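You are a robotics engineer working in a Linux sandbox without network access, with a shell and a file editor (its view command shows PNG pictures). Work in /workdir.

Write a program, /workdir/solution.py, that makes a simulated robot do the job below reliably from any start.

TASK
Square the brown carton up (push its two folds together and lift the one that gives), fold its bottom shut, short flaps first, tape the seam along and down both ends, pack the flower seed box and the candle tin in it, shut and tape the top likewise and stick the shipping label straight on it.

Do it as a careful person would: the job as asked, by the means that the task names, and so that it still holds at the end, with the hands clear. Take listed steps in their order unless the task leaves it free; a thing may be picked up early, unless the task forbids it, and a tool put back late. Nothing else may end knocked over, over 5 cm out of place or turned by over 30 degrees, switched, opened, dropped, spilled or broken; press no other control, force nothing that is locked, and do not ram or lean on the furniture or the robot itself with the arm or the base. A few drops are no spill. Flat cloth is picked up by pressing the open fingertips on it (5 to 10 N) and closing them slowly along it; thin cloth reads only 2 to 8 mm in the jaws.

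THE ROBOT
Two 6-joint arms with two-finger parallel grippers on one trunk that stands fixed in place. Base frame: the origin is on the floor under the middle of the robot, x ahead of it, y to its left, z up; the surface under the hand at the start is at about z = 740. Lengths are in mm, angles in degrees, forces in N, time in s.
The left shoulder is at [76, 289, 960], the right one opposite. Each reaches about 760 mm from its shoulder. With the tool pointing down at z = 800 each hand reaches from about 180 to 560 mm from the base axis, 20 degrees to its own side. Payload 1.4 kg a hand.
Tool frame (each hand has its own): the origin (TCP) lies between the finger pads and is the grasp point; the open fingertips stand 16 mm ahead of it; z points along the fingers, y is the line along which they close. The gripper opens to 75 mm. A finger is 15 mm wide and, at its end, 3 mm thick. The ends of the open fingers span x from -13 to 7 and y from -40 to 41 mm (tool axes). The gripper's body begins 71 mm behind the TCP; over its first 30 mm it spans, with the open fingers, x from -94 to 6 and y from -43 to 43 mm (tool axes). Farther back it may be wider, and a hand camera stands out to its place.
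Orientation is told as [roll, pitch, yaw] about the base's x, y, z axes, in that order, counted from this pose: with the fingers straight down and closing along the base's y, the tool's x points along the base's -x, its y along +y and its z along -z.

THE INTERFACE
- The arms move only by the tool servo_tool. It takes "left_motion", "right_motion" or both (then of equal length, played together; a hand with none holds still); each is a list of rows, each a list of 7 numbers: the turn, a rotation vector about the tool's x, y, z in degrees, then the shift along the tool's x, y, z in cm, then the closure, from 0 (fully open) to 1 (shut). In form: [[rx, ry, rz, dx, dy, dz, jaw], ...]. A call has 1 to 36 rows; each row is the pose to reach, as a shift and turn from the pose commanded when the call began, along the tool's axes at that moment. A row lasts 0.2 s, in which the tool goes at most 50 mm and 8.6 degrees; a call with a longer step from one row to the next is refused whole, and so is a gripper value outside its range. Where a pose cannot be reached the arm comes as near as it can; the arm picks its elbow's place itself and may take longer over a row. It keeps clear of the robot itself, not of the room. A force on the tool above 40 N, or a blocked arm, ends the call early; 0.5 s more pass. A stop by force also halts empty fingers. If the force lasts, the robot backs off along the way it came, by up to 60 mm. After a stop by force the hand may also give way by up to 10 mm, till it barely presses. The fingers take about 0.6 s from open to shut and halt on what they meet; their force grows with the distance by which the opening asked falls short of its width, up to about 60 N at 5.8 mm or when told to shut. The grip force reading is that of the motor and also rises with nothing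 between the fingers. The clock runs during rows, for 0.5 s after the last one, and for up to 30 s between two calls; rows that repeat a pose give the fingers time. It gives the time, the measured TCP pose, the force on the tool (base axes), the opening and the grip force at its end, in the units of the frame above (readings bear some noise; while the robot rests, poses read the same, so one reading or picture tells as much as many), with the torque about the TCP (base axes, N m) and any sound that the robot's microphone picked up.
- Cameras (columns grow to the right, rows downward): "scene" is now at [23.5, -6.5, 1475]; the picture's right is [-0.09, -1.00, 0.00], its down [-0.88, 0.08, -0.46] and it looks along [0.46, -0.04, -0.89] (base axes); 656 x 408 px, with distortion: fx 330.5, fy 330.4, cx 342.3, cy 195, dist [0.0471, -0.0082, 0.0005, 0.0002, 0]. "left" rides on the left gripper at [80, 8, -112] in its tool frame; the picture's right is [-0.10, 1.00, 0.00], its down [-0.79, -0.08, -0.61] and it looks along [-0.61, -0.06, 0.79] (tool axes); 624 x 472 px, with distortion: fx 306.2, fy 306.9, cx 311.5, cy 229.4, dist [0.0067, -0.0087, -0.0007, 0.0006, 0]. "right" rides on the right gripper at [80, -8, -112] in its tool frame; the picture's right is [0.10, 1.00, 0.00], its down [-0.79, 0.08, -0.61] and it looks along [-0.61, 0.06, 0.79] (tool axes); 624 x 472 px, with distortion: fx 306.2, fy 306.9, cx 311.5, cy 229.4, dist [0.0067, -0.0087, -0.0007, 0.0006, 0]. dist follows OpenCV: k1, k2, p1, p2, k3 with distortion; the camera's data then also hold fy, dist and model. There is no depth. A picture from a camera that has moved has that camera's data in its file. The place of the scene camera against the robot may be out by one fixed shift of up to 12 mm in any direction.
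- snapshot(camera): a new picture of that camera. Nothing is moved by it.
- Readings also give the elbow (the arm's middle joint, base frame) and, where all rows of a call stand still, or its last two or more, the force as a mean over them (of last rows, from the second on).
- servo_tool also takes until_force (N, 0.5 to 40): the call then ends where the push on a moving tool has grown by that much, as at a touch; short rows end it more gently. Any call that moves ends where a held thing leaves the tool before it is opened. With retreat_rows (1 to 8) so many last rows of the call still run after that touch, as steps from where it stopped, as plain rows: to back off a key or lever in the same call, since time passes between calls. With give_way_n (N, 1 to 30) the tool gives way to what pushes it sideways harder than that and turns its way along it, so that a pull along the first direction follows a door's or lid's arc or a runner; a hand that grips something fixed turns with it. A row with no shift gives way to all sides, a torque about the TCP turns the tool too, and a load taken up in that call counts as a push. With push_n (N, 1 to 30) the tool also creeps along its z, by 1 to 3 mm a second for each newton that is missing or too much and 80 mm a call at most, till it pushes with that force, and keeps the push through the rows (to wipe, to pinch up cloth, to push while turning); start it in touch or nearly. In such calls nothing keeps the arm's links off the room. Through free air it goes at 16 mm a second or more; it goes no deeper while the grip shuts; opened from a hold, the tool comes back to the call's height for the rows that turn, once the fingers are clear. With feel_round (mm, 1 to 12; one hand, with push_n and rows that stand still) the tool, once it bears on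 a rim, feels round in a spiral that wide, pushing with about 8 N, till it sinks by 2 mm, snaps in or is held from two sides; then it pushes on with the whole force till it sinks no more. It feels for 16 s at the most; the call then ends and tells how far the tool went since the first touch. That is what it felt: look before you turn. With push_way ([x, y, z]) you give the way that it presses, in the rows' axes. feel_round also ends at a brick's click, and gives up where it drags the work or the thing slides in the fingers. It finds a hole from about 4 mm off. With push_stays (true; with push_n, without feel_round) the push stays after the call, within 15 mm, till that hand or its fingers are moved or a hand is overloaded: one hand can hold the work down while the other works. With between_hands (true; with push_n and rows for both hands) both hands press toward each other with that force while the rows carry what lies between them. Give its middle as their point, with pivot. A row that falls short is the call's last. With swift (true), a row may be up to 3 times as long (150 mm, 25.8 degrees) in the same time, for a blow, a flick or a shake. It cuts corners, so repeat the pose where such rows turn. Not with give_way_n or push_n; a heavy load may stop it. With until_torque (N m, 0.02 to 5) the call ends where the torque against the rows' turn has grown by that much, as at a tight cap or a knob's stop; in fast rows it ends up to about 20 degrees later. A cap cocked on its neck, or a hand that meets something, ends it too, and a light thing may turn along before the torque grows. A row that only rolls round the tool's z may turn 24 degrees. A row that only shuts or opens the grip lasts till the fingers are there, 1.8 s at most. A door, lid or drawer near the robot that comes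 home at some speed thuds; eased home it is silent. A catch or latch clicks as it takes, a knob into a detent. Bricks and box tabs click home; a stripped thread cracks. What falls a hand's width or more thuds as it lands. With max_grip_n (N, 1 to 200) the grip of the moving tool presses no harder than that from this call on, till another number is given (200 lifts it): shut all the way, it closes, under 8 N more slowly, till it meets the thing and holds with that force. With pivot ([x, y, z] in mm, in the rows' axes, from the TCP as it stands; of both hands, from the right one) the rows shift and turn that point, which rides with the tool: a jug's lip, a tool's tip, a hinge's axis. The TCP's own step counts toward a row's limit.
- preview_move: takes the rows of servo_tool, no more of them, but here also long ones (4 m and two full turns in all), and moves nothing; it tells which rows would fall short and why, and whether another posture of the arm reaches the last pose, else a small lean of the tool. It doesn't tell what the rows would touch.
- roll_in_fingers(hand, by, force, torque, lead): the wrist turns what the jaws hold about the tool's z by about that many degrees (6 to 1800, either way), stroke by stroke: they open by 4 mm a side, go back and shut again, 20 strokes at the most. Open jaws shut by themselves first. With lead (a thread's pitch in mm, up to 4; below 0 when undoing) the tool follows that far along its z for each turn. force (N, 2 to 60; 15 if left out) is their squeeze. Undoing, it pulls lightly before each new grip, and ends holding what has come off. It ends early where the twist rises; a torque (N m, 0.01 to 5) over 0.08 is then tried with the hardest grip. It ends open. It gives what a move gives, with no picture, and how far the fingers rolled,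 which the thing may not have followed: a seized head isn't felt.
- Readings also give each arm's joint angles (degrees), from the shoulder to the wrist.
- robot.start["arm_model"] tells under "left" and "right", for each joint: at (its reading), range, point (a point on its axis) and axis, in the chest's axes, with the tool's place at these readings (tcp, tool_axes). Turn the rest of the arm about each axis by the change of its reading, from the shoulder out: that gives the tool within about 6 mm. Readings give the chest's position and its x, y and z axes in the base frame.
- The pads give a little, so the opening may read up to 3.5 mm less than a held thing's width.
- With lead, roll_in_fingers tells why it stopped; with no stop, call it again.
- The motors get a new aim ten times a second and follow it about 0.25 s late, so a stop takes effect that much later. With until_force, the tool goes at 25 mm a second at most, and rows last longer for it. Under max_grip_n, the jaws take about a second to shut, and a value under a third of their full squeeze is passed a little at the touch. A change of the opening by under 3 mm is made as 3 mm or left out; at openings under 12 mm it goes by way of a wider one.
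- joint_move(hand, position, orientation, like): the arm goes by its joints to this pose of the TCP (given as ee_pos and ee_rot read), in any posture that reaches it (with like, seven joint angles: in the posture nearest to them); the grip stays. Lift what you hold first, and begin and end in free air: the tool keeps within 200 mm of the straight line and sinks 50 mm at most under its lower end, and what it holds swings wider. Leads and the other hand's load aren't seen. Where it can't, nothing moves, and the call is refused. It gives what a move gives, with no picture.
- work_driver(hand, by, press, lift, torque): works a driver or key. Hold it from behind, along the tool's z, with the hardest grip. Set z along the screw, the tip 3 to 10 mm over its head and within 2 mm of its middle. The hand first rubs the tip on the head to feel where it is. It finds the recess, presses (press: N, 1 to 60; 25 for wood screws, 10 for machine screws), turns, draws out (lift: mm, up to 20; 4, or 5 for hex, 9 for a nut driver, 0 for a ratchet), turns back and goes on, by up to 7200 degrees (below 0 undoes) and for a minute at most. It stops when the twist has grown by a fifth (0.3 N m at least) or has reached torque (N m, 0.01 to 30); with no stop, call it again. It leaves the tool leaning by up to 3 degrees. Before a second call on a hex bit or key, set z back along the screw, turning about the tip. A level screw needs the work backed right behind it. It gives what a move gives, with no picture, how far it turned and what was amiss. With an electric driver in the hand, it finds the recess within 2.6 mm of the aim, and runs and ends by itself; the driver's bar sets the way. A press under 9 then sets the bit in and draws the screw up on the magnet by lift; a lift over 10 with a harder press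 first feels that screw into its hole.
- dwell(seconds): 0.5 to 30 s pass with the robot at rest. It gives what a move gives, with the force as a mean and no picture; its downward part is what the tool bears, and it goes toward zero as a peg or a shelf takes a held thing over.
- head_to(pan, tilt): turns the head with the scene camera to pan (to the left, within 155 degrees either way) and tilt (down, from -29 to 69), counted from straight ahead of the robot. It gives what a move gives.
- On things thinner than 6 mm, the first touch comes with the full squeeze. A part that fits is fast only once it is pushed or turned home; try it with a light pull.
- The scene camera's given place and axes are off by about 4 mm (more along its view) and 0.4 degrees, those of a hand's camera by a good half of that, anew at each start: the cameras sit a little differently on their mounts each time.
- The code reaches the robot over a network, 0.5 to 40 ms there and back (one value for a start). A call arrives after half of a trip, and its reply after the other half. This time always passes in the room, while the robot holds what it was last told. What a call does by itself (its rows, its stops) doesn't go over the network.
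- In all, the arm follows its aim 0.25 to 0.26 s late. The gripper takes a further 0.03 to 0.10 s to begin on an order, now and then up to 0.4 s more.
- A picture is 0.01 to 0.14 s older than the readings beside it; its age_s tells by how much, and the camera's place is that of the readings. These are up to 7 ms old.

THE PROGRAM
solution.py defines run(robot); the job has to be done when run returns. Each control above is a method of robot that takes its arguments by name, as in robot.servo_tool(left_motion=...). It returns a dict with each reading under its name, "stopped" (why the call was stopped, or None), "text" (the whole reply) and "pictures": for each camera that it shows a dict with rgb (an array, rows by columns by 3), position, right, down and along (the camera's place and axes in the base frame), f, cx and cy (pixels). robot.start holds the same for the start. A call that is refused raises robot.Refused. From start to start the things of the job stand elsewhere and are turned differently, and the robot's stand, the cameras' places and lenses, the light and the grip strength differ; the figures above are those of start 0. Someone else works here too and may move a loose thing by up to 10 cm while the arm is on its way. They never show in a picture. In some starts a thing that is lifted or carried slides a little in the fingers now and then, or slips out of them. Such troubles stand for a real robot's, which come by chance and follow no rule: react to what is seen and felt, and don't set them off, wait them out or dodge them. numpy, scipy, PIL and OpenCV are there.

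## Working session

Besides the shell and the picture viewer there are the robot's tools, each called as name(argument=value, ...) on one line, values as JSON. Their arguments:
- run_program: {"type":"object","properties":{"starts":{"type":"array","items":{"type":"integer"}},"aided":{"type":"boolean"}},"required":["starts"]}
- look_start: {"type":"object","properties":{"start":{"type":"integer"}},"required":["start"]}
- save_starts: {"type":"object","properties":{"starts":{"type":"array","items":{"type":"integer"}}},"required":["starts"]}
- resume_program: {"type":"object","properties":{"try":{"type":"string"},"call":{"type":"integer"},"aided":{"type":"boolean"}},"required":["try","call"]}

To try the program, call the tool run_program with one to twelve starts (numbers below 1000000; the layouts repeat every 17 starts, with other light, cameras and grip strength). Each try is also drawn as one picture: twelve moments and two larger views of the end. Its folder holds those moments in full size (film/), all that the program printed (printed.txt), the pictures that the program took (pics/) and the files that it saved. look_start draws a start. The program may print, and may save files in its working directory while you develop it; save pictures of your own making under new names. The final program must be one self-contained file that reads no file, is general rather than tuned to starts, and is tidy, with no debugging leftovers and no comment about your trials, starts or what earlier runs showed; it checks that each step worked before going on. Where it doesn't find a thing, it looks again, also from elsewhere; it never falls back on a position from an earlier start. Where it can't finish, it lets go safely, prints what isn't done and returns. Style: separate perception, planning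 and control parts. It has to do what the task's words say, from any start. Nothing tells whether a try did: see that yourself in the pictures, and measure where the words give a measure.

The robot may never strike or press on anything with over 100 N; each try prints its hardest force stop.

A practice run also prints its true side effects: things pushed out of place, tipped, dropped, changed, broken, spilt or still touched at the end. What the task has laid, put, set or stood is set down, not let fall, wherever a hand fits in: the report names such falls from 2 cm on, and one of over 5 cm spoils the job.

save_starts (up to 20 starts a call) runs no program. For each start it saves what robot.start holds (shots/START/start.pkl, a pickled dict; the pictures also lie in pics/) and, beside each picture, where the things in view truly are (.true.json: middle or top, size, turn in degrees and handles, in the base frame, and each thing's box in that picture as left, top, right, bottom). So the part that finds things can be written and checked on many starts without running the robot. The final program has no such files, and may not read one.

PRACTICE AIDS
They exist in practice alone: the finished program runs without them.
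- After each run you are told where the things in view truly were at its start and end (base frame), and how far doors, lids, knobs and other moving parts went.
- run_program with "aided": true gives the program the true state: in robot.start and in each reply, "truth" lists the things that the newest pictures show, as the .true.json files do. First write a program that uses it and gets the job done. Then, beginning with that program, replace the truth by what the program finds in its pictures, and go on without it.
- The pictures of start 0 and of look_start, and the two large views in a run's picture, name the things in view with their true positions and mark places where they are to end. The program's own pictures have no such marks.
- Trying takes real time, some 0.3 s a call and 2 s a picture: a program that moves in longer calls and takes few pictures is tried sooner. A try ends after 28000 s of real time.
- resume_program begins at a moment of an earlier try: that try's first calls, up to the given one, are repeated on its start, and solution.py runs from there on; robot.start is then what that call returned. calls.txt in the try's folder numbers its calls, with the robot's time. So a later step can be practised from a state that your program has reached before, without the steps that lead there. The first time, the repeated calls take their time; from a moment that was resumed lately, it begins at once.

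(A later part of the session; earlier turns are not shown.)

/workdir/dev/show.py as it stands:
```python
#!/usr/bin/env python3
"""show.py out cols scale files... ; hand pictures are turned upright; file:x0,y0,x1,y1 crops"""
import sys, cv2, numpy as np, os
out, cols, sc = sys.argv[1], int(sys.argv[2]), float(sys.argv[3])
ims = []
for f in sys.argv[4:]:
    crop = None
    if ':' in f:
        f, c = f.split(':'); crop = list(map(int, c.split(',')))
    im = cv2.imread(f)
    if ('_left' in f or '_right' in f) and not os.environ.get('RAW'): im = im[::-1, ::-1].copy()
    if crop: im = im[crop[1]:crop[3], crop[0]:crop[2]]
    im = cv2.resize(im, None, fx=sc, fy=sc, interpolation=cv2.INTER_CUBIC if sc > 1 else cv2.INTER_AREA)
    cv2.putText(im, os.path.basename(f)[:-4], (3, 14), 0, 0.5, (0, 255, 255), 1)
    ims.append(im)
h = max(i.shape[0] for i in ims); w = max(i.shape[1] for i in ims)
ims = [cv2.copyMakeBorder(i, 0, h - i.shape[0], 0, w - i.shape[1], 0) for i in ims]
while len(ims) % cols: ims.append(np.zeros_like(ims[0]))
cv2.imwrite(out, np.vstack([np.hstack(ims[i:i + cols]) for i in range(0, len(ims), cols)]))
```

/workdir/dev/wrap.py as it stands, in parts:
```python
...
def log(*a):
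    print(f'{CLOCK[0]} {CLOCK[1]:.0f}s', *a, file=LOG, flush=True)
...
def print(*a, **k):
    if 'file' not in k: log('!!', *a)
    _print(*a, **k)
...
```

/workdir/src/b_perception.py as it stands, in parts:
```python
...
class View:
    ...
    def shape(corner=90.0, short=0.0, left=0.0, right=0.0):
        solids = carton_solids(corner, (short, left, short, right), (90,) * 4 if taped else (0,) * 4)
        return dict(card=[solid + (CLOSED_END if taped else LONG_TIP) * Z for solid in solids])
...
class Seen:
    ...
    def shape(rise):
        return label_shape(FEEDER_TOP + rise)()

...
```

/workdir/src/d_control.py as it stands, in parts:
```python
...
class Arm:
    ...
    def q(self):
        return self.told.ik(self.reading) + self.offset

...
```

```bash
cd /workdir && grep -n "^class \|^def " src/b_perception.py | tr '\n' ';' | cut -c1-2500; echo; sed -n '/^class View/,/^def flat_shape/p' src/b_perception.py; sed -n '/^class Match/,/^def find_flat/p' src/b_perception.py
```

```text
10:def sample(image, px, outside=np.nan):;19:class View:;112:def carton_solids(corner=90.0, upper=(0, 0, 0, 0), lower=(0, 0, 0, 0)):;132:def flat_shape():;136:def lying_shape(corner=90.0):;143:def standing_shape(taped):;151:def tumbled_shape():;157:def box_shape():;163:def tin_shape():;167:def spare_roll_shape():;171:def printer_roll_shape():;175:def gun_shape():;182:def label_shape(height):;186:def feeder_shape():;192:class Match:;235:class Seen:;242:def refine(view, shape, frame, extra=(), spread=(), margin=40.0):;261:def probes(solids):;271:def promise(view, layers, frames):;277:def search(view, shape, frames):;290:def around(places, reach, step, yaws):;297:def find_carton(view, shape, near, yaws, extra, spread):;311:def find_box(view):;315:def find_tin(view):;319:def find_gun(view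):;324:def find_spare_roll(view):;328:def find_printer_roll(view):;332:def find_feeder(view):;337:def find_label(view, feeder):;348:def find_roller(view, empty, gun):;361:def find_poster(view):;377:def find_left_edge(view):;384:def tape_length(view, carton, top):;395:class TableMap:;426:def flat_outline():;450:def flat_edges(view, camera, carton, reach):;458:def flat_misfit(view, camera, carton, edges):;463:def find_flat_carton(view):;478:def find_fingertips(views):;494:class Sighting:;519:class Calibration:;

class View:
    """A picture with its camera: projects points, casts rays and tells what its pixels look like."""

    def __init__(self, picture, name, tool=None):
        self.name, self.tool = name, tool
        self.rgb = np.ascontiguousarray(picture['rgb'], np.uint8)
        self.K = np.array([[picture['f'], 0, picture['cx']], [0, picture.get('fy', picture['f']), picture['cy']], [0, 0, 1.0]])
        self.dist = np.array(picture.get('dist', np.zeros(5)), float)
        U, _, Vt = np.linalg.svd(np.column_stack([picture['right'], picture['down'], picture['along']]))
        self.T = self.told = pose(picture['position'], U @ Vt)
        self.smooth = cv2.GaussianBlur(self.rgb.astype(np.float32), (0, 0), 0.7)
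        r, g, _ = np.moveaxis(self.smooth, -1, 0)
        self.warm = (r - g) / (r + g + 10)
        self.hidden = np.zeros(self.warm.shape, np.uint8)

    @cached_property
    def tones(self):
        """Redness, blueness and brightness on a log scale, counted from those of the green table."""
        r, g, b = np.moveaxis(np.log(self.smooth + 4), -1, 0)
        tones = np.stack([r - g, b - g, g])
        table = (np.abs(tones[0] + 0.25) < 0.1) & (np.abs(tones[1] + 0.12) < 0.08) & (g > 3.8)
        usual = np.median(tones[:, table], axis=1) if table.sum() > 3000 else vec(-0.24, -0.12, 4.7)
        return (tones - usual[:, None, None]).astype(np.float32)

    @cached_property
    def maps(self):
        """For each kind of surface, from -1 where a pixel is not of it to 1 where it is; 0 where the robot hides it."""
        red, blue, light = self.tones
        brown = 0.35 * red - 0.94 * blue
        tint = np.hypot(red, blue)
        neutral = 1.6 - np.hypot(red - 0.24, blue - 0.09) / 0.14
        paper = cv2.morphologyEx(light, cv2.MORPH_CLOSE, np.ones((5, 5) if self.name == 'scene' else (9, 9), np.uint8))
        shaded = np.where((light < -1.0) & (red > 0.2), 0.55, 0)
        shares = dict(card=np.maximum(np.minimum(red / 0.45, brown / 0.3), shaded), thing=tint / 0.23, table=1 - tint / 0.23,
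                      green=np.minimum(-red / 0.12, -blue / 0.14), yellow=(-blue - 0.2) / 0.8,
                      pale=np.minimum(paper / 0.55, neutral + 0.5), dark=np.minimum(-light / 0.55, neutral + 0.3))
        return {name: np.float32(np.clip(5 * share - 2.5, -1, 1) * (self.hidden == 0)) for name, share in shares.items()}

    def hide(self, solids):
        for solid in solids:
            ahead = solid[(solid - self.T[:3, 3]) @ self.T[:3, 2] > 20]
            if len(ahead) > 2:
                cv2.fillConvexPoly(self.hidden, cv2.convexHull(self.project(ahead).round().astype(np.int32)), 1)

    def project(self, points, T=None):
        T = self.T if T is None else T
        c = (np.asarray(points, float) - T[:3, 3]) @ T[:3, :3]
        z = np.maximum(c[..., 2], 1.0)
        x, y = c[..., 0] / z, c[..., 1] / z
        r2 = np.minimum(x * x + y * y, 4.0)
        k1, k2, p1, p2, k3 = self.dist
        g = 1 + r2 * (k1 + r2 * (k2 + r2 * k3))
        xd = x * g + 2 * p1 * x * y + p2 * (r2 + 2 * x * x)
        yd = y * g + p1 * (r2 + 2 * y * y) + 2 * p2 * x * y
        return np.stack([self.K[0, 0] * xd + self.K[0, 2], self.K[1, 1] * yd + self.K[1, 2]], -1)

    def on_level(self, px, height):
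        """Where the rays of these pixels are at that height over the table."""
        flat = cv2.undistortPoints(np.asarray(px, float).reshape(-1, 1, 2), self.K, self.dist).reshape(-1, 2)
        rays = np.c_[flat, np.ones(len(flat))] @ self.T[:3, :3].T
        return self.T[:3, 3] + rays * ((TABLE + height - self.T[2, 3]) / np.minimum(rays[:, 2], -1e-3))[:, None]

    def read(self, kind, points):
        return sample(self.maps[kind], self.project(points), 0)

    def blobs(self, kind, height, least):
        """Middles of the patches of one kind that are at least that wide, taken to lie at that height."""
        mask = cv2.morphologyEx((self.maps[kind] > 0).astype(np.uint8), cv2.MORPH_CLOSE, np.ones((5, 5), np.uint8))
        _, _, stats, centres = cv2.connectedComponentsWithStats(mask)
        places = self.on_level(centres, height)
        widths = np.sqrt(stats[:, cv2.CC_STAT_AREA]) * ((places - self.T[:3, 3]) @ self.T[:3, 2]) / self.K[0, 0]
        near = (np.abs(places[:, 0] - 500) < 350) & (np.abs(places[:, 1]) < 850)
        return places[1:][((widths > least) & near)[1:]]

    def normals(self, points, along, outward, T):
        """Pixel positions of edge points and the unit normals of their edges in the picture."""
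        p = self.project(points, T)
        t = self.project(points + along, T) - p
        n = np.c_[t[:, 1], -t[:, 0]] / (np.linalg.norm(t, axis=1)[:, None] + 1e-9)
        return p, n * np.sign(((self.project(points + outward, T) - p) * n).sum(1))[:, None]

    def card_edges(self, p, n, reach):
        """Where brown card meets the green table along each normal; and which were found."""
        s = np.arange(-reach - 2.5, reach + 2.6, 0.5)
        warm = np.nan_to_num(sample(self.warm, p[:, None] + n[:, None] * s[:, None]))
        fall = (warm[:, 4:-6] - warm[:, 6:-4]) * ((warm[:, :-10] > 0.04) & (warm[:, 10:] < -0.05))
        weight = np.maximum(fall, 0) * (np.abs(np.arange(fall.shape[1]) - fall.argmax(1)[:, None]) <= 3)
        off = (weight * s[5:-5]).sum(1) / np.maximum(weight.sum(1), 1e-9)
        return p + n * off[:, None], fall.max(1) > 0.02


# Shapes: each gives, for the kinds of surface that it shows, convex solids in a frame on the table.

def carton_solids(corner=90.0, upper=(0, 0, 0, 0), lower=(0, 0, 0, 0)):
    """Walls and flaps about the carton's middle, x along its long side; flaps from the +x wall on, to the left."""
    s, c = sincos(corner)
    along, across = LONG / 2 * X, SHORT / 2 * vec(c, s, 0)
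    posts = [along - across, along + across, across - along, -along - across]
    solids = []
    for i in range(4):
        a, b = posts[i], posts[(i + 1) % 4]
        way = unit(b - a)
        out = vec(way[1], -way[0], 0)
        hinge, tip = (LONG_HINGE, LONG_TIP) if i % 2 else (SHORT_HINGE, SHORT_TIP)
        solids.append(np.array([p + z * Z + t * out for p in (a, b) for z in (-hinge, hinge) for t in (-CARD / 2, CARD / 2)]))
        for sign, angle in ((1, upper[i]), (-1, lower[i])):
            sine, cosine = sincos(angle)
            reach, face = sign * cosine * Z - sine * out, sign * sine * Z + cosine * out
            solids.append(np.array([p + sign * hinge * Z + r * reach + t * face for p in (a + 3 * way, b - 3 * way)
                                    for r in (0, tip - hinge) for t in (-CARD / 2, CARD / 2)]))
    return solids


def flat_shape():
class Match:
    """Scores a shape against a part of a picture."""

    def __init__(self, view, shape, frame, margin):
        self.view = view
        layers = shape()
        points = apply(frame, np.vstack([solid for solids in layers.values() for solid in solids]))
        px = view.project(np.vstack([points + margin * d for d in (X, -X, Y, -Y)]))
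        size = vec(*view.warm.shape[::-1])
        self.low = np.clip(px.min(0), 0, size - 8)
        span = np.clip(px.max(0), self.low + 7, size - 1) - self.low
        self.zoom = min(4.0, 420 / span.max())
        warp = np.c_[self.zoom * np.eye(2), -self.zoom * self.low]
        size = tuple(int(n) for n in span * self.zoom)
        self.maps = {kind: cv2.warpAffine(view.maps[kind], warp, size) for kind in layers}

    def masks(self, layers, frame):
        for kind, solids in layers.items():
            mask = np.zeros(self.maps[kind].shape, np.uint8)
            px = (self.view.project(apply(frame, np.vstack(solids))) - self.low) * self.zoom * 16
            for outline in np.split(px.clip(-1e6, 1e6).astype(np.int32), np.cumsum([len(s) for s in solids[:-1]])):
                cv2.fillConvexPoly(mask, cv2.convexHull(outline), 1, shift=4)
            yield self.maps[kind], mask

    def score(self, layers, frame):
        return sum(cv2.mean(image, mask)[0] * cv2.countNonZero(mask) for image, mask in self.masks(layers, frame))

    def share_seen(self, layers, frame):
        image, mask = next(self.masks(layers, frame))
        return np.count_nonzero(image[mask > 0]) / max(cv2.countNonZero(mask), 1)

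    def quality(self, layers, frame):
        """Near 1 where the shape's first layer is filled and the picture shows no more of that kind round it."""
        inside, rims = [], []
        for image, mask in self.masks(layers, frame):
            rim = cv2.dilate(mask, np.ones((15, 15), np.uint8)) - cv2.dilate(mask, np.ones((5, 5), np.uint8))
            seen = (image != 0).astype(np.uint8)
            enough = cv2.countNonZero(mask & seen) > 0.3 * max(cv2.countNonZero(mask), 50)
            inside.append(cv2.mean(image, mask & seen)[0] if enough else -1)
            rims.append(cv2.mean(image, rim & seen)[0])
        return 0.5 * inside[0] + 0.2 * np.mean(inside) - 0.3 * rims[0]


class Seen:
    """A shape as it was found: its frame, its other parameters, how well it fits and how many pixels it explains."""

    def __init__(self, frame, extra, quality, pixels=0.0):
        self.frame, self.extra, self.quality, self.pixels = frame, extra, quality, pixels


def refine(view, shape, frame, extra=(), spread=(), margin=40.0):
    """Fits a shape's place on the table, and its other parameters, from a guess nearby."""
    start, scale = np.r_[0.0, 0.0, 0.0, extra], np.r_[8.0, 8.0, 5.0, spread]
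    match = Match(view, lambda: shape(*extra), frame, margin)
    fixed = shape(*extra)
    weight = 0.001 * max(match.score(fixed, frame), 1.0)

    def state(y):
        x = start + y * scale
        return shape(*x[3:]) if len(extra) else fixed, frame @ pose((x[0], x[1], 0), rz(x[2]))

    y = np.zeros(len(start))
    for width in (1.5, -0.5):
        y = minimize(lambda y: weight * (y[3:] @ y[3:]) - match.score(*state(y)), y, method='Nelder-Mead',
                     options=dict(initial_simplex=y + np.vstack([0 * y, width * np.eye(len(y))]),
                                  xatol=0.03, fatol=np.inf, maxfev=60 * len(y))).x
    return Seen(state(y)[1], (start + y * scale)[3:], match.quality(*state(y)), match.score(*state(y)) / match.zoom ** 2)


def probes(solids):
    """Points spread through convex solids."""
    points = []
    for solid in solids:
        outer = solid[::len(solid) // 8]
        between = (outer + np.roll(outer, 3, 0)) / 2
        points += [solid.mean(0) + share * (p - solid.mean(0)) for p, share in ((outer, 0.85), (outer, 0.45), (between, 0.8))]
    return np.vstack(points)


def promise(view, layers, frames):
    """A quick score of a shape in each of many frames."""
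    return sum(view.read(kind, probes(solids) @ frames[:, :3, :3].transpose(0, 2, 1) + frames[:, None, :3, 3]).mean(1)
               for kind, solids in layers.items())


def search(view, shape, frames):
    """The best fit of a shape, starting from the most promising of these frames."""
    layers, frames = shape(), np.array(frames).reshape(-1, 4, 4)
    if not len(frames):
        return Seen(None, (), -1.0)
    tries = []
    for i in np.argsort(-promise(view, layers, frames))[:400]:
        if len(tries) < 3 and all(apart(frames[i], frame, 60) > 35 for frame in tries):
            tries.append(frames[i])
    best = max((refine(view, shape, frame) for frame in tries), key=lambda seen: seen.quality)
    return refine(view, shape, best.frame)


def around(places, reach, step, yaws):
    """Frames on the table in a grid round each place."""
    k = np.arange(-reach, reach + 1, step)
    turns = [on_table(0, 0, yaw) for yaw in yaws]
    return [shift(p[0] + x, p[1] + y, 0) @ turn for p in places for x in k for y in k for turn in turns]


def find_carton(view, shape, near, yaws, extra, spread):
    """The opened carton near a frame; its outlines at different yaws are alike, so several are fitted."""
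    layers = shape(*extra)
    match = Match(view, lambda: layers, near, 200)
    tries = []
    for yaw in yaws:
        frames = np.array(around([near[:3, 3]], 156, 12, [yaw]))
        tries.append(max(frames[np.argsort(-promise(view, layers, frames))[:15]], key=lambda frame: match.score(layers, frame)))
    tries = sorted(tries, key=lambda frame: -match.score(layers, frame))[:3]
    fits = [refine(view, shape, refine(view, lambda: layers, frame).frame, extra, spread) for frame in tries]
    best = max(fits, key=lambda seen: seen.pixels)
    return refine(view, shape, best.frame, best.extra, spread)


def find_box(view):
    return search(view, box_shape, around(view.blobs('green', 40, 30), 8, 8, range(0, 180, 15)))


def find_tin(view):
    return search(view, tin_shape, around(view.blobs('yellow', 36, 22), 8, 8, [0]))


def find_gun(view):
    cores = around(view.blobs('green', 54, 35), 6, 6, range(-90, 91, 6))
    return search(view, gun_shape, [frame @ shift(-39, -8, 0) for frame in cores])


def find_spare_roll(view):
    return search(view, spare_roll_shape, around([p for p in view.blobs('card', 24, 30) if p[0] < 600 and p[1] > 150], 30, 10, [0]))


def find_printer_roll(view):
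    return search(view, printer_roll_shape, around([p for p in view.blobs('pale', 30, 20) if p[1] > 150], 60, 10, [0]))


def find_feeder(view):
    yaws = range(-60, 61, 12)
    return search(view, feeder_shape, around(view.blobs('dark', 60, 40), 60, 10, yaws) + around(view.blobs('pale', FEEDER_TOP, 40), 20, 10, yaws))


def find_label(view, feeder):
    """The feeder's frame as a hand's camera sees it from near by; the label's size tells its height."""
    def shape(rise):
        return label_shape(FEEDER_TOP + rise)()

    seen = Seen(feeder, (0,), 0)
    for _ in range(2):
        seen = refine(view, shape, seen.frame, seen.extra, (8,))
    return shift(0, 0, seen.extra[0]) @ seen.frame if seen.quality > 0.6 and abs(seen.extra[0]) < 20 else feeder


def find_roller(view, empty, gun):
    """How far the upright gun's roller is from where that frame puts it, or None; empty is the same view without it."""
    view.hidden |= (cv2.dilate(empty.maps['card'], np.ones((3, 3))) > 0) & (np.abs(view.tones - empty.tones).max(0) < 0.22)
    roller = apply(gun, ROLLER)
    sight = pose(roller, aim(roller - view.T[:3, 3], gun[:3, 2]))
    tape = [np.vstack([cylinder(*ROLLER[:2], 12, 5, 53), cylinder(115, -15, 1, 5, 53)]), gun_shape()['card'][0]]
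    layers = dict(card=[apply(inv(sight) @ gun, solid) for solid in tape])
    match = Match(view, lambda: layers, sight, 50)
    frames = [sight @ shift(x, y, 0) for x in range(-40, 41, 5) for y in range(-25, 26, 5)]
    seen = refine(view, lambda: layers, max(frames, key=lambda frame: match.score(layers, frame)))
    return seen.frame[:3, 3] - roller if seen.quality > 0.3 else None


def find_poster(view):
    """The leaning poster, by where its paper meets the table; the frame lies under the middle of its foot."""
    red, blue, light = view.tones
    paper = np.float32((np.hypot(red - 0.22, blue - 0.08) < 0.13) & (light > -0.15) & (view.hidden == 0))
    foot = np.array(list(product((8, -8), range(-200, 201, 20), (0,))), float)
    beside = np.array(list(product((8, 20), (-235, -220, 220, 235), (0,))), float)
    places = np.array(list(product(range(520, 881, 5), range(-550, 101, 15), (0,))), float)
    best = Seen(None, (), -1.0)
    for yaw in range(-20, 21, 2):
        on = sample(paper, view.project(places[:, None] + apply(on_table(0, 0, yaw), np.vstack([foot, beside]))), 0)
        quality = on[:, :21].mean(1) - on[:, 21:42].mean(1) - 0.4 * on[:, 42:].mean(1)
        if quality.max() > best.quality:
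            best = Seen(on_table(*places[quality.argmax(), :2], yaw), (), quality.max())
    return best


def find_left_edge(view):
    """How far to the left the table is seen to reach."""
    xs, ys = np.arange(300, 900, 5.0), np.arange(200, 600, 4.0)
    bare = view.read('table', np.stack(np.broadcast_arrays(xs[:, None], ys[None], TABLE), -1)) > 0.2
    return np.percentile((ndimage.binary_opening(bare, np.ones((3, 3))) * ys).max(1), 80)


def tape_length(view, carton, top):
    """How far the tape is seen to run from the far end of the seam, along it and on down the near wall."""
    red, blue, _ = view.tones
    way = np.arange(8.0, LONG + 70, 4)
    middle = np.c_[np.maximum(LONG / 2 - way, -LONG / 2 - 2), 0 * way, top - np.maximum(way - LONG, 0)]
    on, off = (sample(0.35 * red - 0.94 * blue, view.project(apply(carton, middle[:, None] + np.outer(ys, Y))))
               for ys in ((-10, -6, 6, 10), (-52, -44, 44, 52)))
    bare = ndimage.binary_opening(~(np.median(on, 1) > np.median(off, 1) + 0.06), np.ones(4))
    return way[np.argmax(np.r_[bare[:-1], True])] - 2


class TableMap:
    """How far each place on the table is from its edge and from anything that stands on it or overhangs it."""
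    CELL, LOW = 5.0, vec(100, -900)

    def __init__(self, view, ignored, overhang):
        xs, ys = np.arange(self.LOW[0], 950, self.CELL), np.arange(self.LOW[1], 700, self.CELL)
        grid = np.stack(np.broadcast_arrays(xs[:, None], ys[None], TABLE), -1)
        bare = cv2.blur(view.read('table', grid), (3, 3)) > 0
        cover = np.zeros(view.warm.shape, np.uint8)
        for solid in ignored:
            cv2.fillConvexPoly(cover, cv2.convexHull(view.project(solid).round().astype(np.int32)), 1)
        cover = cv2.dilate(cover, np.ones((9, 9), np.uint8)).astype(np.float32)
        top = cv2.convexHull(cv2.findNonZero(ndimage.binary_opening(bare, iterations=3).astype(np.uint8)))
        within = cv2.fillConvexPoly(np.zeros(bare.shape, np.uint8), top, 1) > 0
        free = (bare | (sample(cover, view.project(grid), 0) > 0.5)) & within & (overhang.distance(grid + FEEDER_TOP * Z) > 3)
        self.free = ndimage.distance_transform_edt(free) * self.CELL
        self.inside = ndimage.distance_transform_edt(within) * self.CELL

    def look_up(self, field, points):
        index = (np.asarray(points, float)[..., :2] - self.LOW) / self.CELL
        return ndimage.map_coordinates(field, np.moveaxis(index, -1, 0), order=1)

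    def room(self, points):
        return self.look_up(self.free, points)

    def from_edge(self, points):
        return self.look_up(self.inside, points)


# The flat carton is the target by which the arms and the cameras are calibrated.

def flat_outline():
    """Edge points of the flat carton in its own frame: upper layer, lower layer, direction, outward."""
    left, right = -108.5, 258.5
    sides = [((left + 3, -SHORT_TIP, 7.5), (36, -SHORT_TIP, 11)), ((46, -LONG_TIP, 12.5), (right - 3, -LONG_TIP, 12.5)),
             ((right, 4 - LONG_TIP, 12.5), (right, -56, 12.5)), ((right + 4, -45, 12), (right + 4, 45, 12)),
             ((right, 56, 12.5), (right, LONG_TIP - 4, 12.5)), ((right - 3, LONG_TIP, 12.5), (46, LONG_TIP, 12.5)),
             ((36, SHORT_TIP, 11), (left + 3, SHORT_TIP, 7.5)), ((left, LONG_TIP - 4, 7), (left, 56, 7)),
             ((left - 3.5, 45, 7), (left - 3.5, -45, 7)), ((left, -56, 7), (left, 4 - LONG_TIP, 7))]
    upper, along = [], []
    for a, b in sides:
        n = round(math.dist(a, b) / 10)
        upper += list(np.linspace(a, b, n))
        along += [unit(np.subtract(b, a))] * n
    upper, along = np.array(upper), np.array(along)
    lower = upper.copy()
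    lower[:, 2] = 5 * np.clip((upper[:, 0] - 110) / 150, 0, 1)
    ends = np.abs(along[:, 0]) > 0.9
    lower[ends, 1] = np.sign(upper[ends, 1]) * np.where(upper[ends, 0] < 110, LONG_TIP, SHORT_TIP)
    return upper, lower, along, np.cross(along, Z)


FLAT = flat_outline()


def flat_edges(view, camera, carton, reach):
    upper, _, along, outward = FLAT
    R = carton[:3, :3]
    p, n = view.normals(apply(carton, upper), along @ R.T, outward @ R.T, camera)
    found, ok = view.card_edges(p, n, reach)
    return found[ok], n[ok], ok


def flat_misfit(view, camera, carton, edges):
    found, n, ok = edges
    return np.maximum(*[((view.project(apply(carton, layer[ok]), camera) - found) * n).sum(1) for layer in FLAT[:2]])


def find_flat_carton(view):
```

```bash
cd /workdir && sed -n '/^class Sighting/,$p' src/b_perception.py; python3 dev/show.py tmp/c102.png 4 0.55 $(ls runs/105_start102/pics/*.png | awk -F/ '{split($NF,a,"_"); print a[1], $0}' | sort -n | sed -n 4,15p | cut -d' ' -f2)
```

```text
class Sighting:
    """Where a camera is in the flat carton's frame, by the outline in one picture, and how sure that is."""

    def __init__(self, view, camera, carton, reaches, model):
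        self.name, self.tool, self.told = view.name, view.tool, view.told
        six = np.zeros(6)
        for reach in reaches:
            edges = flat_edges(view, nudge(camera, six), carton, reach)
            fit = least_squares(lambda y: np.r_[flat_misfit(view, nudge(camera, y), carton, edges), y / [25, 25, 25, 5, 5, 5]],
                                six, loss='cauchy', f_scale=max(reach / 8, 0.7), max_nfev=12)
            six = fit.x
        self.pose = inv(carton) @ nudge(camera, six)
        self.clear = np.sum(np.abs(fit.fun[:-6]) < 1.5) > 25
        doubt = 0.8 * np.linalg.inv(fit.jac.T @ fit.jac + 1e-4 * np.eye(6))
        if model:
            cameras = model.fk(model.ik(view.tool) + np.vstack([np.zeros(6), 0.08 * np.eye(6)])) @ inv(view.tool) @ view.told
            play = np.array([difference(cameras[0], other) for other in cameras[1:]])
            doubt += play.T @ play
        self.weight = np.linalg.cholesky(np.linalg.inv(doubt)).T

    def misfit(self, camera, carton, gain):
        place = self.pose[:3, 3] if self.name == 'scene' else 250 * Z + gain * (self.pose[:3, 3] - 250 * Z)
        return self.weight @ difference(carton @ pose(place, self.pose[:3, :3]), camera)


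class Calibration:
    """Where the arms and the cameras truly are.

    For each arm: joint offsets, the tool's shift in its usual posture, the camera's shift and turn, and the
    tool's extra length. Then the head camera's shift and turn, and the share of the hands' moves that is read.
    """
    USUAL = np.array(2 * ([0] * 6 + [-2, 0, -2] + [0] * 6 + [-3.5]) + [0] * 6 + [0.984])
    SPREAD = np.array(2 * ([0.7, 0.6, 0.65, 2, 2, 3] + [2.2] * 3 + [2, 2, 4] + [0.25] * 3 + [2]) + [8, 8, 10] + [0.4] * 3 + [0.005])

    def __init__(self, models):
        self.models, self.x = models, self.USUAL
        self.postures = {hand: models[hand].ik(pose((310, 270 * SIDE[hand], 920), from_rpy((0, 0, 0)))) for hand in HANDS}
        self.places, self.batches, self.tips = np.zeros((0, 3)), [], {}

    def arm(self, hand, x):
        """An arm's true model, its joint offsets, and its camera's shift and turn."""
        part = x[16 * HANDS.index(hand):]
        told, q = self.models[hand], self.postures[hand]
        move = part[6:9] + (told.fk(q) - told.fk(q + part[:6]))[:3, 3]
        return told.changed(move, part[15]), part[:6], part[9:15]

    def camera(self, view, x=None):
        x = self.x if x is None else x
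        if view.name == 'scene':
            return nudge(view.told, x[32:38])
        model, offset, mount = self.arm(view.name, x)
        return nudge(model.fk(self.models[view.name].ik(view.tool) + offset) @ inv(view.tool) @ view.told, mount)

    def extended(self, views, carton):
        """A calibration that also takes in these pictures of the carton at one place; and the cameras of those that agree."""
        new = copy.copy(self)
        new.places, new.tips = np.vstack([self.places, place_of(carton)]), dict(self.tips)
        for hand in HANDS:
            own = [view for view in views if view.name == hand]
            tips = find_fingertips(own) if len(own) > 2 else None
            if tips is not None:
                new.tips[hand] = own[0], tips
        for reaches in (50, 30, 15, 8, 4), (8, 4):
            batch = [Sighting(view, new.camera(view), on_table(*new.places[-1]), reaches[-2:] if view.name == 'scene' else reaches,
                              self.models.get(view.name)) for view in views]
            new.batches = [*self.batches, [sighting for sighting in batch if sighting.clear]]
            new.fit()
        misfits = new.misfits(new.x, new.places)[-len(new.batches[-1]):]
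        return new, [sighting.name for sighting, r in zip(new.batches[-1], misfits) if r @ r < 40]

    def misfits(self, x, places):
        return np.reshape([sighting.misfit(self.camera(sighting, x), on_table(*place), x[38])
                           for batch, place in zip(self.batches, places) for sighting in batch], (-1, 6))

    def fit(self):
        def state(y):
            return self.USUAL + y[:39] * self.SPREAD, self.places + y[39:].reshape(-1, 3) * (40, 40, 6)

        def residual(y):
            x, places = state(y)
            r = self.misfits(x, places)
            size = (r * r).sum(1, keepdims=True) / 25 + 1e-9
            tips = [(view.project(apply(view.tool, FINGERTIPS), nudge(view.told, self.arm(hand, x)[2])) - px).ravel() / 0.8
                    for hand, (view, px) in self.tips.items()]
            return np.concatenate([(r * np.sqrt(np.log1p(size) / size)).ravel(), *tips, y])

        start = np.r_[(self.x - self.USUAL) / self.SPREAD, np.zeros(self.places.size)]
        self.x, self.places = state(least_squares(residual, start, max_nfev=20).x)
```

View /workdir/tmp/c102.png

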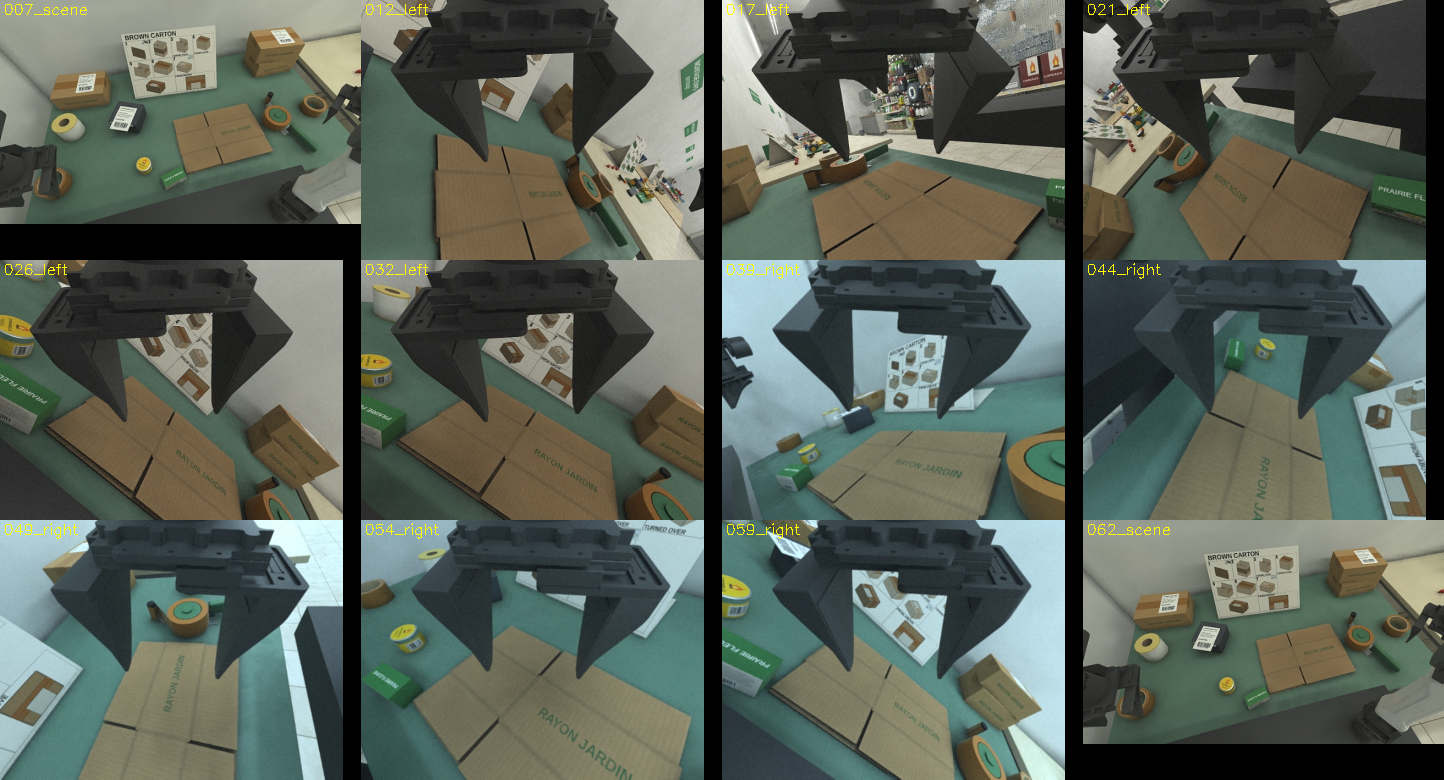

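save_starts(starts=[1000,1001,1002,1003,1004,1005,1006,1007,1008,1009,1010,1011,1012,1013,1014,1015,1016,1017,1018,1019])

```text
shots/1000: start.pkl, pics/000_scene.true.json, pics/000_right.true.json, pics/000_left.true.json
shots/1001: start.pkl, pics/000_scene.true.json, pics/000_right.true.json, pics/000_left.true.json
shots/1002: start.pkl, pics/000_scene.true.json, pics/000_right.true.json, pics/000_left.true.json
shots/1003: start.pkl, pics/000_scene.true.json, pics/000_right.true.json, pics/000_left.true.json
shots/1004: start.pkl, pics/000_scene.true.json, pics/000_right.true.json, pics/000_left.true.json
shots/1005: start.pkl, pics/000_scene.true.json, pics/000_right.true.json, pics/000_left.true.json
shots/1006: start.pkl, pics/000_scene.true.json, pics/000_right.true.json, pics/000_left.true.json
shots/1007: start.pkl, pics/000_scene.true.json, pics/000_right.true.json, pics/000_left.true.json
shots/1008: start.pkl, pics/000_scene.true.json, pics/000_right.true.json, pics/000_left.true.json
shots/1009: start.pkl, pics/000_scene.true.json, pics/000_right.true.json, pics/000_left.true.json
shots/1010: start.pkl, pics/000_scene.true.json, pics/000_right.true.json, pics/000_left.true.json
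shots/1011: start.pkl, pics/000_scene.true.json, pics/000_right.true.json, pics/000_left.true.json
shots/1012: start.pkl, pics/000_scene.true.json, pics/000_right.true.json, pics/000_left.true.json
shots/1013: start.pkl, pics/000_scene.true.json, pics/000_right.true.json, pics/000_left.true.json
shots/1014: start.pkl, pics/000_scene.true.json, pics/000_right.true.json, pics/000_left.true.json
shots/1015: start.pkl, pics/000_scene.true.json, pics/000_right.true.json, pics/000_left.true.json
shots/1016: start.pkl, pics/000_scene.true.json, pics/000_right.true.json, pics/000_left.true.json
shots/1017: start.pkl, pics/000_scene.true.json, pics/000_right.true.json, pics/000_left.true.json
shots/1018: start.pkl, pics/000_scene.true.json, pics/000_right.true.json, pics/000_left.true.json
shots/1019: start.pkl, pics/000_scene.true.json, pics/000_right.true.json, pics/000_left.true.json
```

```bash
cd /workdir && sed -n '/^def find_flat_carton/,/^class Sighting/p' src/b_perception.py; sed -n 1,18p src/b_perception.py; grep -n "warm\|\.smooth\|\.rgb" src/*.py | cut -c1-120; ls shots | tr '\n' ' '; ls shots/1000 shots/1000/pics; ls -d runs/*/pics | wc -l
```

```text
def find_flat_carton(view):
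    """The flat carton: its frame lies under the lower long wall's middle, x toward the fold that lifts."""
    middles = around([(450, -180)], 300, 15, range(-150, -29, 6))
    seen = search(view, flat_shape, [frame @ shift(-75, 0, 0) for frame in middles])
    x = place_of(facing(seen.frame @ shift(75, 0, 0), -90) @ shift(-75, 0, 0))
    for reach in (6, 3) if seen.quality > 0.5 else ():
        edges = flat_edges(view, view.T, on_table(*x), reach)
        if len(edges[0]) > 30:
            x = least_squares(lambda y: flat_misfit(view, view.T, on_table(*y), edges), x, loss='cauchy').x
    return Seen(on_table(*x), (), seen.quality, seen.pixels)


FINGERTIPS = np.array([(2.5, -38.6, 14), (2.5, 38.6, 14)])


def find_fingertips(views):
    """Pixel positions of the open fingertips, which stay put in a hand's pictures; None if they are not clear."""
    grey = np.max([view.smooth.mean(-1) for view in views], 0)
    k = np.arange(-16, 16.1, 0.25)
    tips = []
    for expected in views[0].project(apply(views[0].tool, FINGERTIPS), views[0].told):
        grid = np.stack(np.meshgrid(k, k), -1) + expected
        patch = sample(grey, grid)
        _, labels = cv2.connectedComponents((patch < np.percentile(patch, (3, 60)).mean()).astype(np.uint8))
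        if not labels[-1].any():
            return None
        finger = grid[labels == np.bincount(labels[-1][labels[-1] > 0]).argmax()]
        tips.append(finger[:400].mean(0))
    return np.array(tips)


class Sighting:
# ====================================================================================== perception

LONG, SHORT, WALL, CARD = 223.0, 153.0, 101.0, 3.5
SHORT_HINGE, LONG_HINGE, SHORT_TIP, LONG_TIP = 47.0, 50.5, 124.0, 127.0
CLOSED_END = LONG_HINGE + CARD / 2
ROLLER = vec(141, -51, 28)
FEEDER_TOP = 75.0


def sample(image, px, outside=np.nan):
    """Bilinear values of a float image at pixel positions (..., 2)."""
    flat = np.asarray(px, np.float32).reshape(-1, 2)
    grid = np.vstack([flat, np.zeros((-len(flat) % 1024, 2), np.float32)]).reshape(-1, 1024, 2)
    out = cv2.remap(image, grid[..., 0], grid[..., 1], cv2.INTER_LINEAR,
                    borderMode=cv2.BORDER_CONSTANT, borderValue=outside)
    return out.ravel()[:len(flat)].reshape(np.shape(px)[:-1])


src/b_perception.py:24:        self.rgb = np.ascontiguousarray(picture['rgb'], np.uint8)
src/b_perception.py:29:        self.smooth = cv2.GaussianBlur(self.rgb.astype(np.float32), (0, 0), 0.7)
src/b_perception.py:30:        r, g, _ = np.moveaxis(self.smooth, -1, 0)
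src/b_perception.py:31:        self.warm = (r - g) / (r + g + 10)
src/b_perception.py:32:        self.hidden = np.zeros(self.warm.shape, np.uint8)
src/b_perception.py:37:        r, g, b = np.moveaxis(np.log(self.smooth + 4), -1, 0)
src/b_perception.py:103:        warm = np.nan_to_num(sample(self.warm, p[:, None] + n[:, None] * s[:, None]))
src/b_perception.py:104:        fall = (warm[:, 4:-6] - warm[:, 6:-4]) * ((warm[:, :-10] > 0.04) & (warm[:, 10:] < -0.05
src/b_perception.py:200:        size = vec(*view.warm.shape[::-1])
src/b_perception.py:403:        cover = np.zeros(view.warm.shape, np.uint8)
src/b_perception.py:480:    grey = np.max([view.smooth.mean(-1) for view in views], 0)
0 1 10 1000 1001 1002 1003 1004 1005 1006 1007 1008 1009 1010 1011 1012 1013 1014 1015 1016 1017 1018 1019 11 12 13 14 15 16 2 3 4 5 6 7 8 9 shots/1000:
pics
start.pkl

shots/1000/pics:
000_left.json
000_left.png
000_left.true.json
000_right.json
000_right.png
000_right.true.json
000_scene.json
000_scene.png
000_scene.true.json
55
```

```bash
cd /workdir && cat > tmp/cast.py <<'E'
import glob, cv2, numpy as np, os
np.set_printoptions(precision=2,suppress=True,linewidth=170)
def chroma(im):
    b,g,r=np.moveaxis(np.log(cv2.GaussianBlur(im.astype(np.float32),(0,0),1.0)+4),-1,0); return r-g,b-g,g
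def mode(a,b,m,lo,hi):
    H,xe,ye=np.histogram2d(a[m],b[m],bins=(np.arange(lo[0],hi[0],.01),np.arange(lo[1],hi[1],.01))); H=cv2.GaussianBlur(H,(0,0),1.5); i,j=np.unravel_index(H.argmax(),H.shape); return xe[i]+.005,ye[j]+.005
seen={}
for d in sorted(glob.glob('runs/*/pics'))+glob.glob('shots/*/pics'):
    n=int(d.split('/')[1].split('start')[-1])
    if os.path.exists(d+'/000_left.png') and os.path.exists(d+'/000_scene.png') and os.path.exists(d+'/000_right.png') and n not in seen: seen[n]=d
rows=[]
for n,d in sorted(seen.items()):
    row=[n]
    for c in ('left','right'):
        a,b,g=chroma(cv2.imread(f'{d}/000_{c}.png')); s=(slice(400,465),slice(220,400))
        row+=[np.median(a[s]),np.median(b[s]),np.median(g[s])]
    a,b,g=chroma(cv2.imread(f'{d}/000_scene.png'))
    na,nb=mode(a,b,g>3.8,(-.3,-.3),(.3,.3))
    ta,tb=mode(a,b,g>3.8,(na-.45,nb-.25),(na-.14,nb+.05)); m=(np.abs(a-ta)<.06)&(np.abs(b-tb)<.05)
    row+=[na,nb,ta,tb,np.median(g[m])]
    rows.append(row)
R=np.array(rows); print(len(R)); print('mean',R.mean(0)); print('std',R.std(0)); print('min',R.min(0)); print('max',R.max(0))
dev=np.abs(R-np.median(R,0))[:,[1,2,4,5,7,8]].max(1)
for i in np.argsort(-dev)[:14]: print(R[i])
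print(np.percentile(np.abs(R[:,[1,4,7]]-np.median(R[:,[1,4,7]],0)),(50,75,90,95,99)))
E
python3 tmp/cast.py
```

```text
76
mean [308.26  -0.01  -0.01   3.98  -0.02  -0.01   3.99  -0.01  -0.02  -0.24  -0.12   4.58]
std [420.28   0.03   0.02   0.09   0.03   0.02   0.09   0.03   0.02   0.03   0.02   0.08]
min [ 0.   -0.08 -0.07  3.79 -0.19 -0.06  3.75 -0.09 -0.06 -0.33 -0.17  4.34]
max [1019.      0.07    0.04    4.18    0.04    0.08    4.17    0.04    0.05   -0.19   -0.06    4.78]
[102.    -0.01  -0.03   4.12  -0.19   0.08   4.12  -0.03  -0.06  -0.25  -0.17   4.7 ]
[1002.     -0.04    0.01    4.13   -0.11    0.06    4.11   -0.04    0.02   -0.27   -0.09    4.54]
[92.   -0.01 -0.02  4.17  0.04 -0.04  4.02 -0.09  0.05 -0.33 -0.06  4.49]
[83.    0.07 -0.07  3.97 -0.03  0.    4.03  0.01 -0.05 -0.21 -0.14  4.58]
[69.   -0.08  0.03  3.93 -0.    0.    4.03 -0.02  0.01 -0.25 -0.09  4.63]
[1014.      0.06   -0.05    3.97    0.     -0.02    3.91    0.04   -0.06   -0.19   -0.16    4.63]
[14.    0.06 -0.05  3.79 -0.01 -0.01  4.06 -0.02 -0.01 -0.25 -0.11  4.46]
[71.   -0.02  0.01  4.02 -0.02 -0.03  4.11 -0.07  0.02 -0.3  -0.08  4.57]
[70.   -0.07  0.03  3.9   0.01 -0.04  3.96 -0.01 -0.03 -0.23 -0.12  4.64]
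[59.    0.05 -0.07  3.79 -0.01 -0.03  3.87  0.02 -0.03 -0.21 -0.14  4.51]
[1019.     -0.05   -0.01    3.91   -0.05    0.05    4.1    -0.06    0.04   -0.28   -0.06    4.6 ]
[72.   -0.01 -0.05  3.9   0.04 -0.05  4.04 -0.   -0.02 -0.23 -0.14  4.59]
[79.    0.   -0.03  4.08  0.04 -0.04  3.96  0.01 -0.03 -0.22 -0.13  4.59]
[1000.     -0.01   -0.01    3.88    0.04   -0.05    3.9     0.02   -0.03   -0.21   -0.14    4.43]
[0.02 0.03 0.05 0.06 0.08]
```

```bash
cd /workdir && cat >> tmp/cast.py <<'E'
def low(f):
    im=cv2.imread(f).astype(np.float32); h,w=im.shape[:2]; im=cv2.GaussianBlur(im,(0,0),1.0)
    p=im[int(.85*h):,int(.35*w):int(.65*w)].reshape(-1,3); q=np.log(np.median((p+1)/(p[:,1:2]+1),0)); return q[2],q[0],np.median(p[:,1])
L=np.array([low(seen[int(n)]+'/000_scene.png') for n in R[:,0]]); d=L[:,:2]-R[:,9:11]
print('scene low - table',d.mean(0),d.std(0),d.min(0),d.max(0),L[:,2].min(),L[:,2].max())
for run in ('105_start102','103_start92','105_start111'):
  for c in ('scene','left','right'):
    v=np.array([low(f) for f in glob.glob(f'runs/{run}/pics/*_{c}.png')]); print(run,c,len(v),np.array(low(f'runs/{run}/pics/000_{c}.png')),v.mean(0),v.min(0),v.max(0))
E
python3 tmp/cast.py | tail -10
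```

```text
scene low - table [0.22 0.13] [0.01 0.01] [0.21 0.06] [0.25 0.14] 41.777336 110.27565
105_start102 scene 11 [-0.04 -0.05 65.63] [-0.04 -0.05 64.17] [-0.04 -0.05 63.57] [-0.04 -0.05 67.17]
105_start102 left 26 [-0.01 -0.03 55.95] [-0.01 -0.04 44.17] [-0.02 -0.04 36.69] [-0.01 -0.03 55.95]
105_start102 right 26 [-0.2   0.08 58.87] [-0.2   0.08 58.33] [-0.21  0.07 48.05] [-0.2   0.09 72.26]
103_start92 scene 40 [-0.11  0.08 52.24] [-0.11  0.08 50.28] [-0.11  0.07 42.39] [-0.11  0.08 52.9 ]
103_start92 left 17 [-0.01 -0.02 59.77] [-0.01 -0.02 48.62] [-0.01 -0.03 40.41] [-0.   -0.02 59.77]
103_start92 right 17 [ 0.04 -0.04 51.73] [ 0.04 -0.05 46.94] [ 0.04 -0.06 39.21] [ 0.05 -0.04 58.12]
105_start111 scene 47 [-0.02  0.01 54.33] [-0.02  0.01 56.04] [-0.02  0.01 51.46] [-0.02  0.01 57.74]
105_start111 left 24 [-0.03  0.01 48.35] [-0.03  0.01 40.83] [-0.03  0.01 31.8 ] [-0.02  0.01 50.42]
105_start111 right 19 [-0.03 -0.02 57.25] [-0.02 -0.02 51.85] [-0.03 -0.03 41.6 ] [-0.02 -0.02 61.7 ]
```

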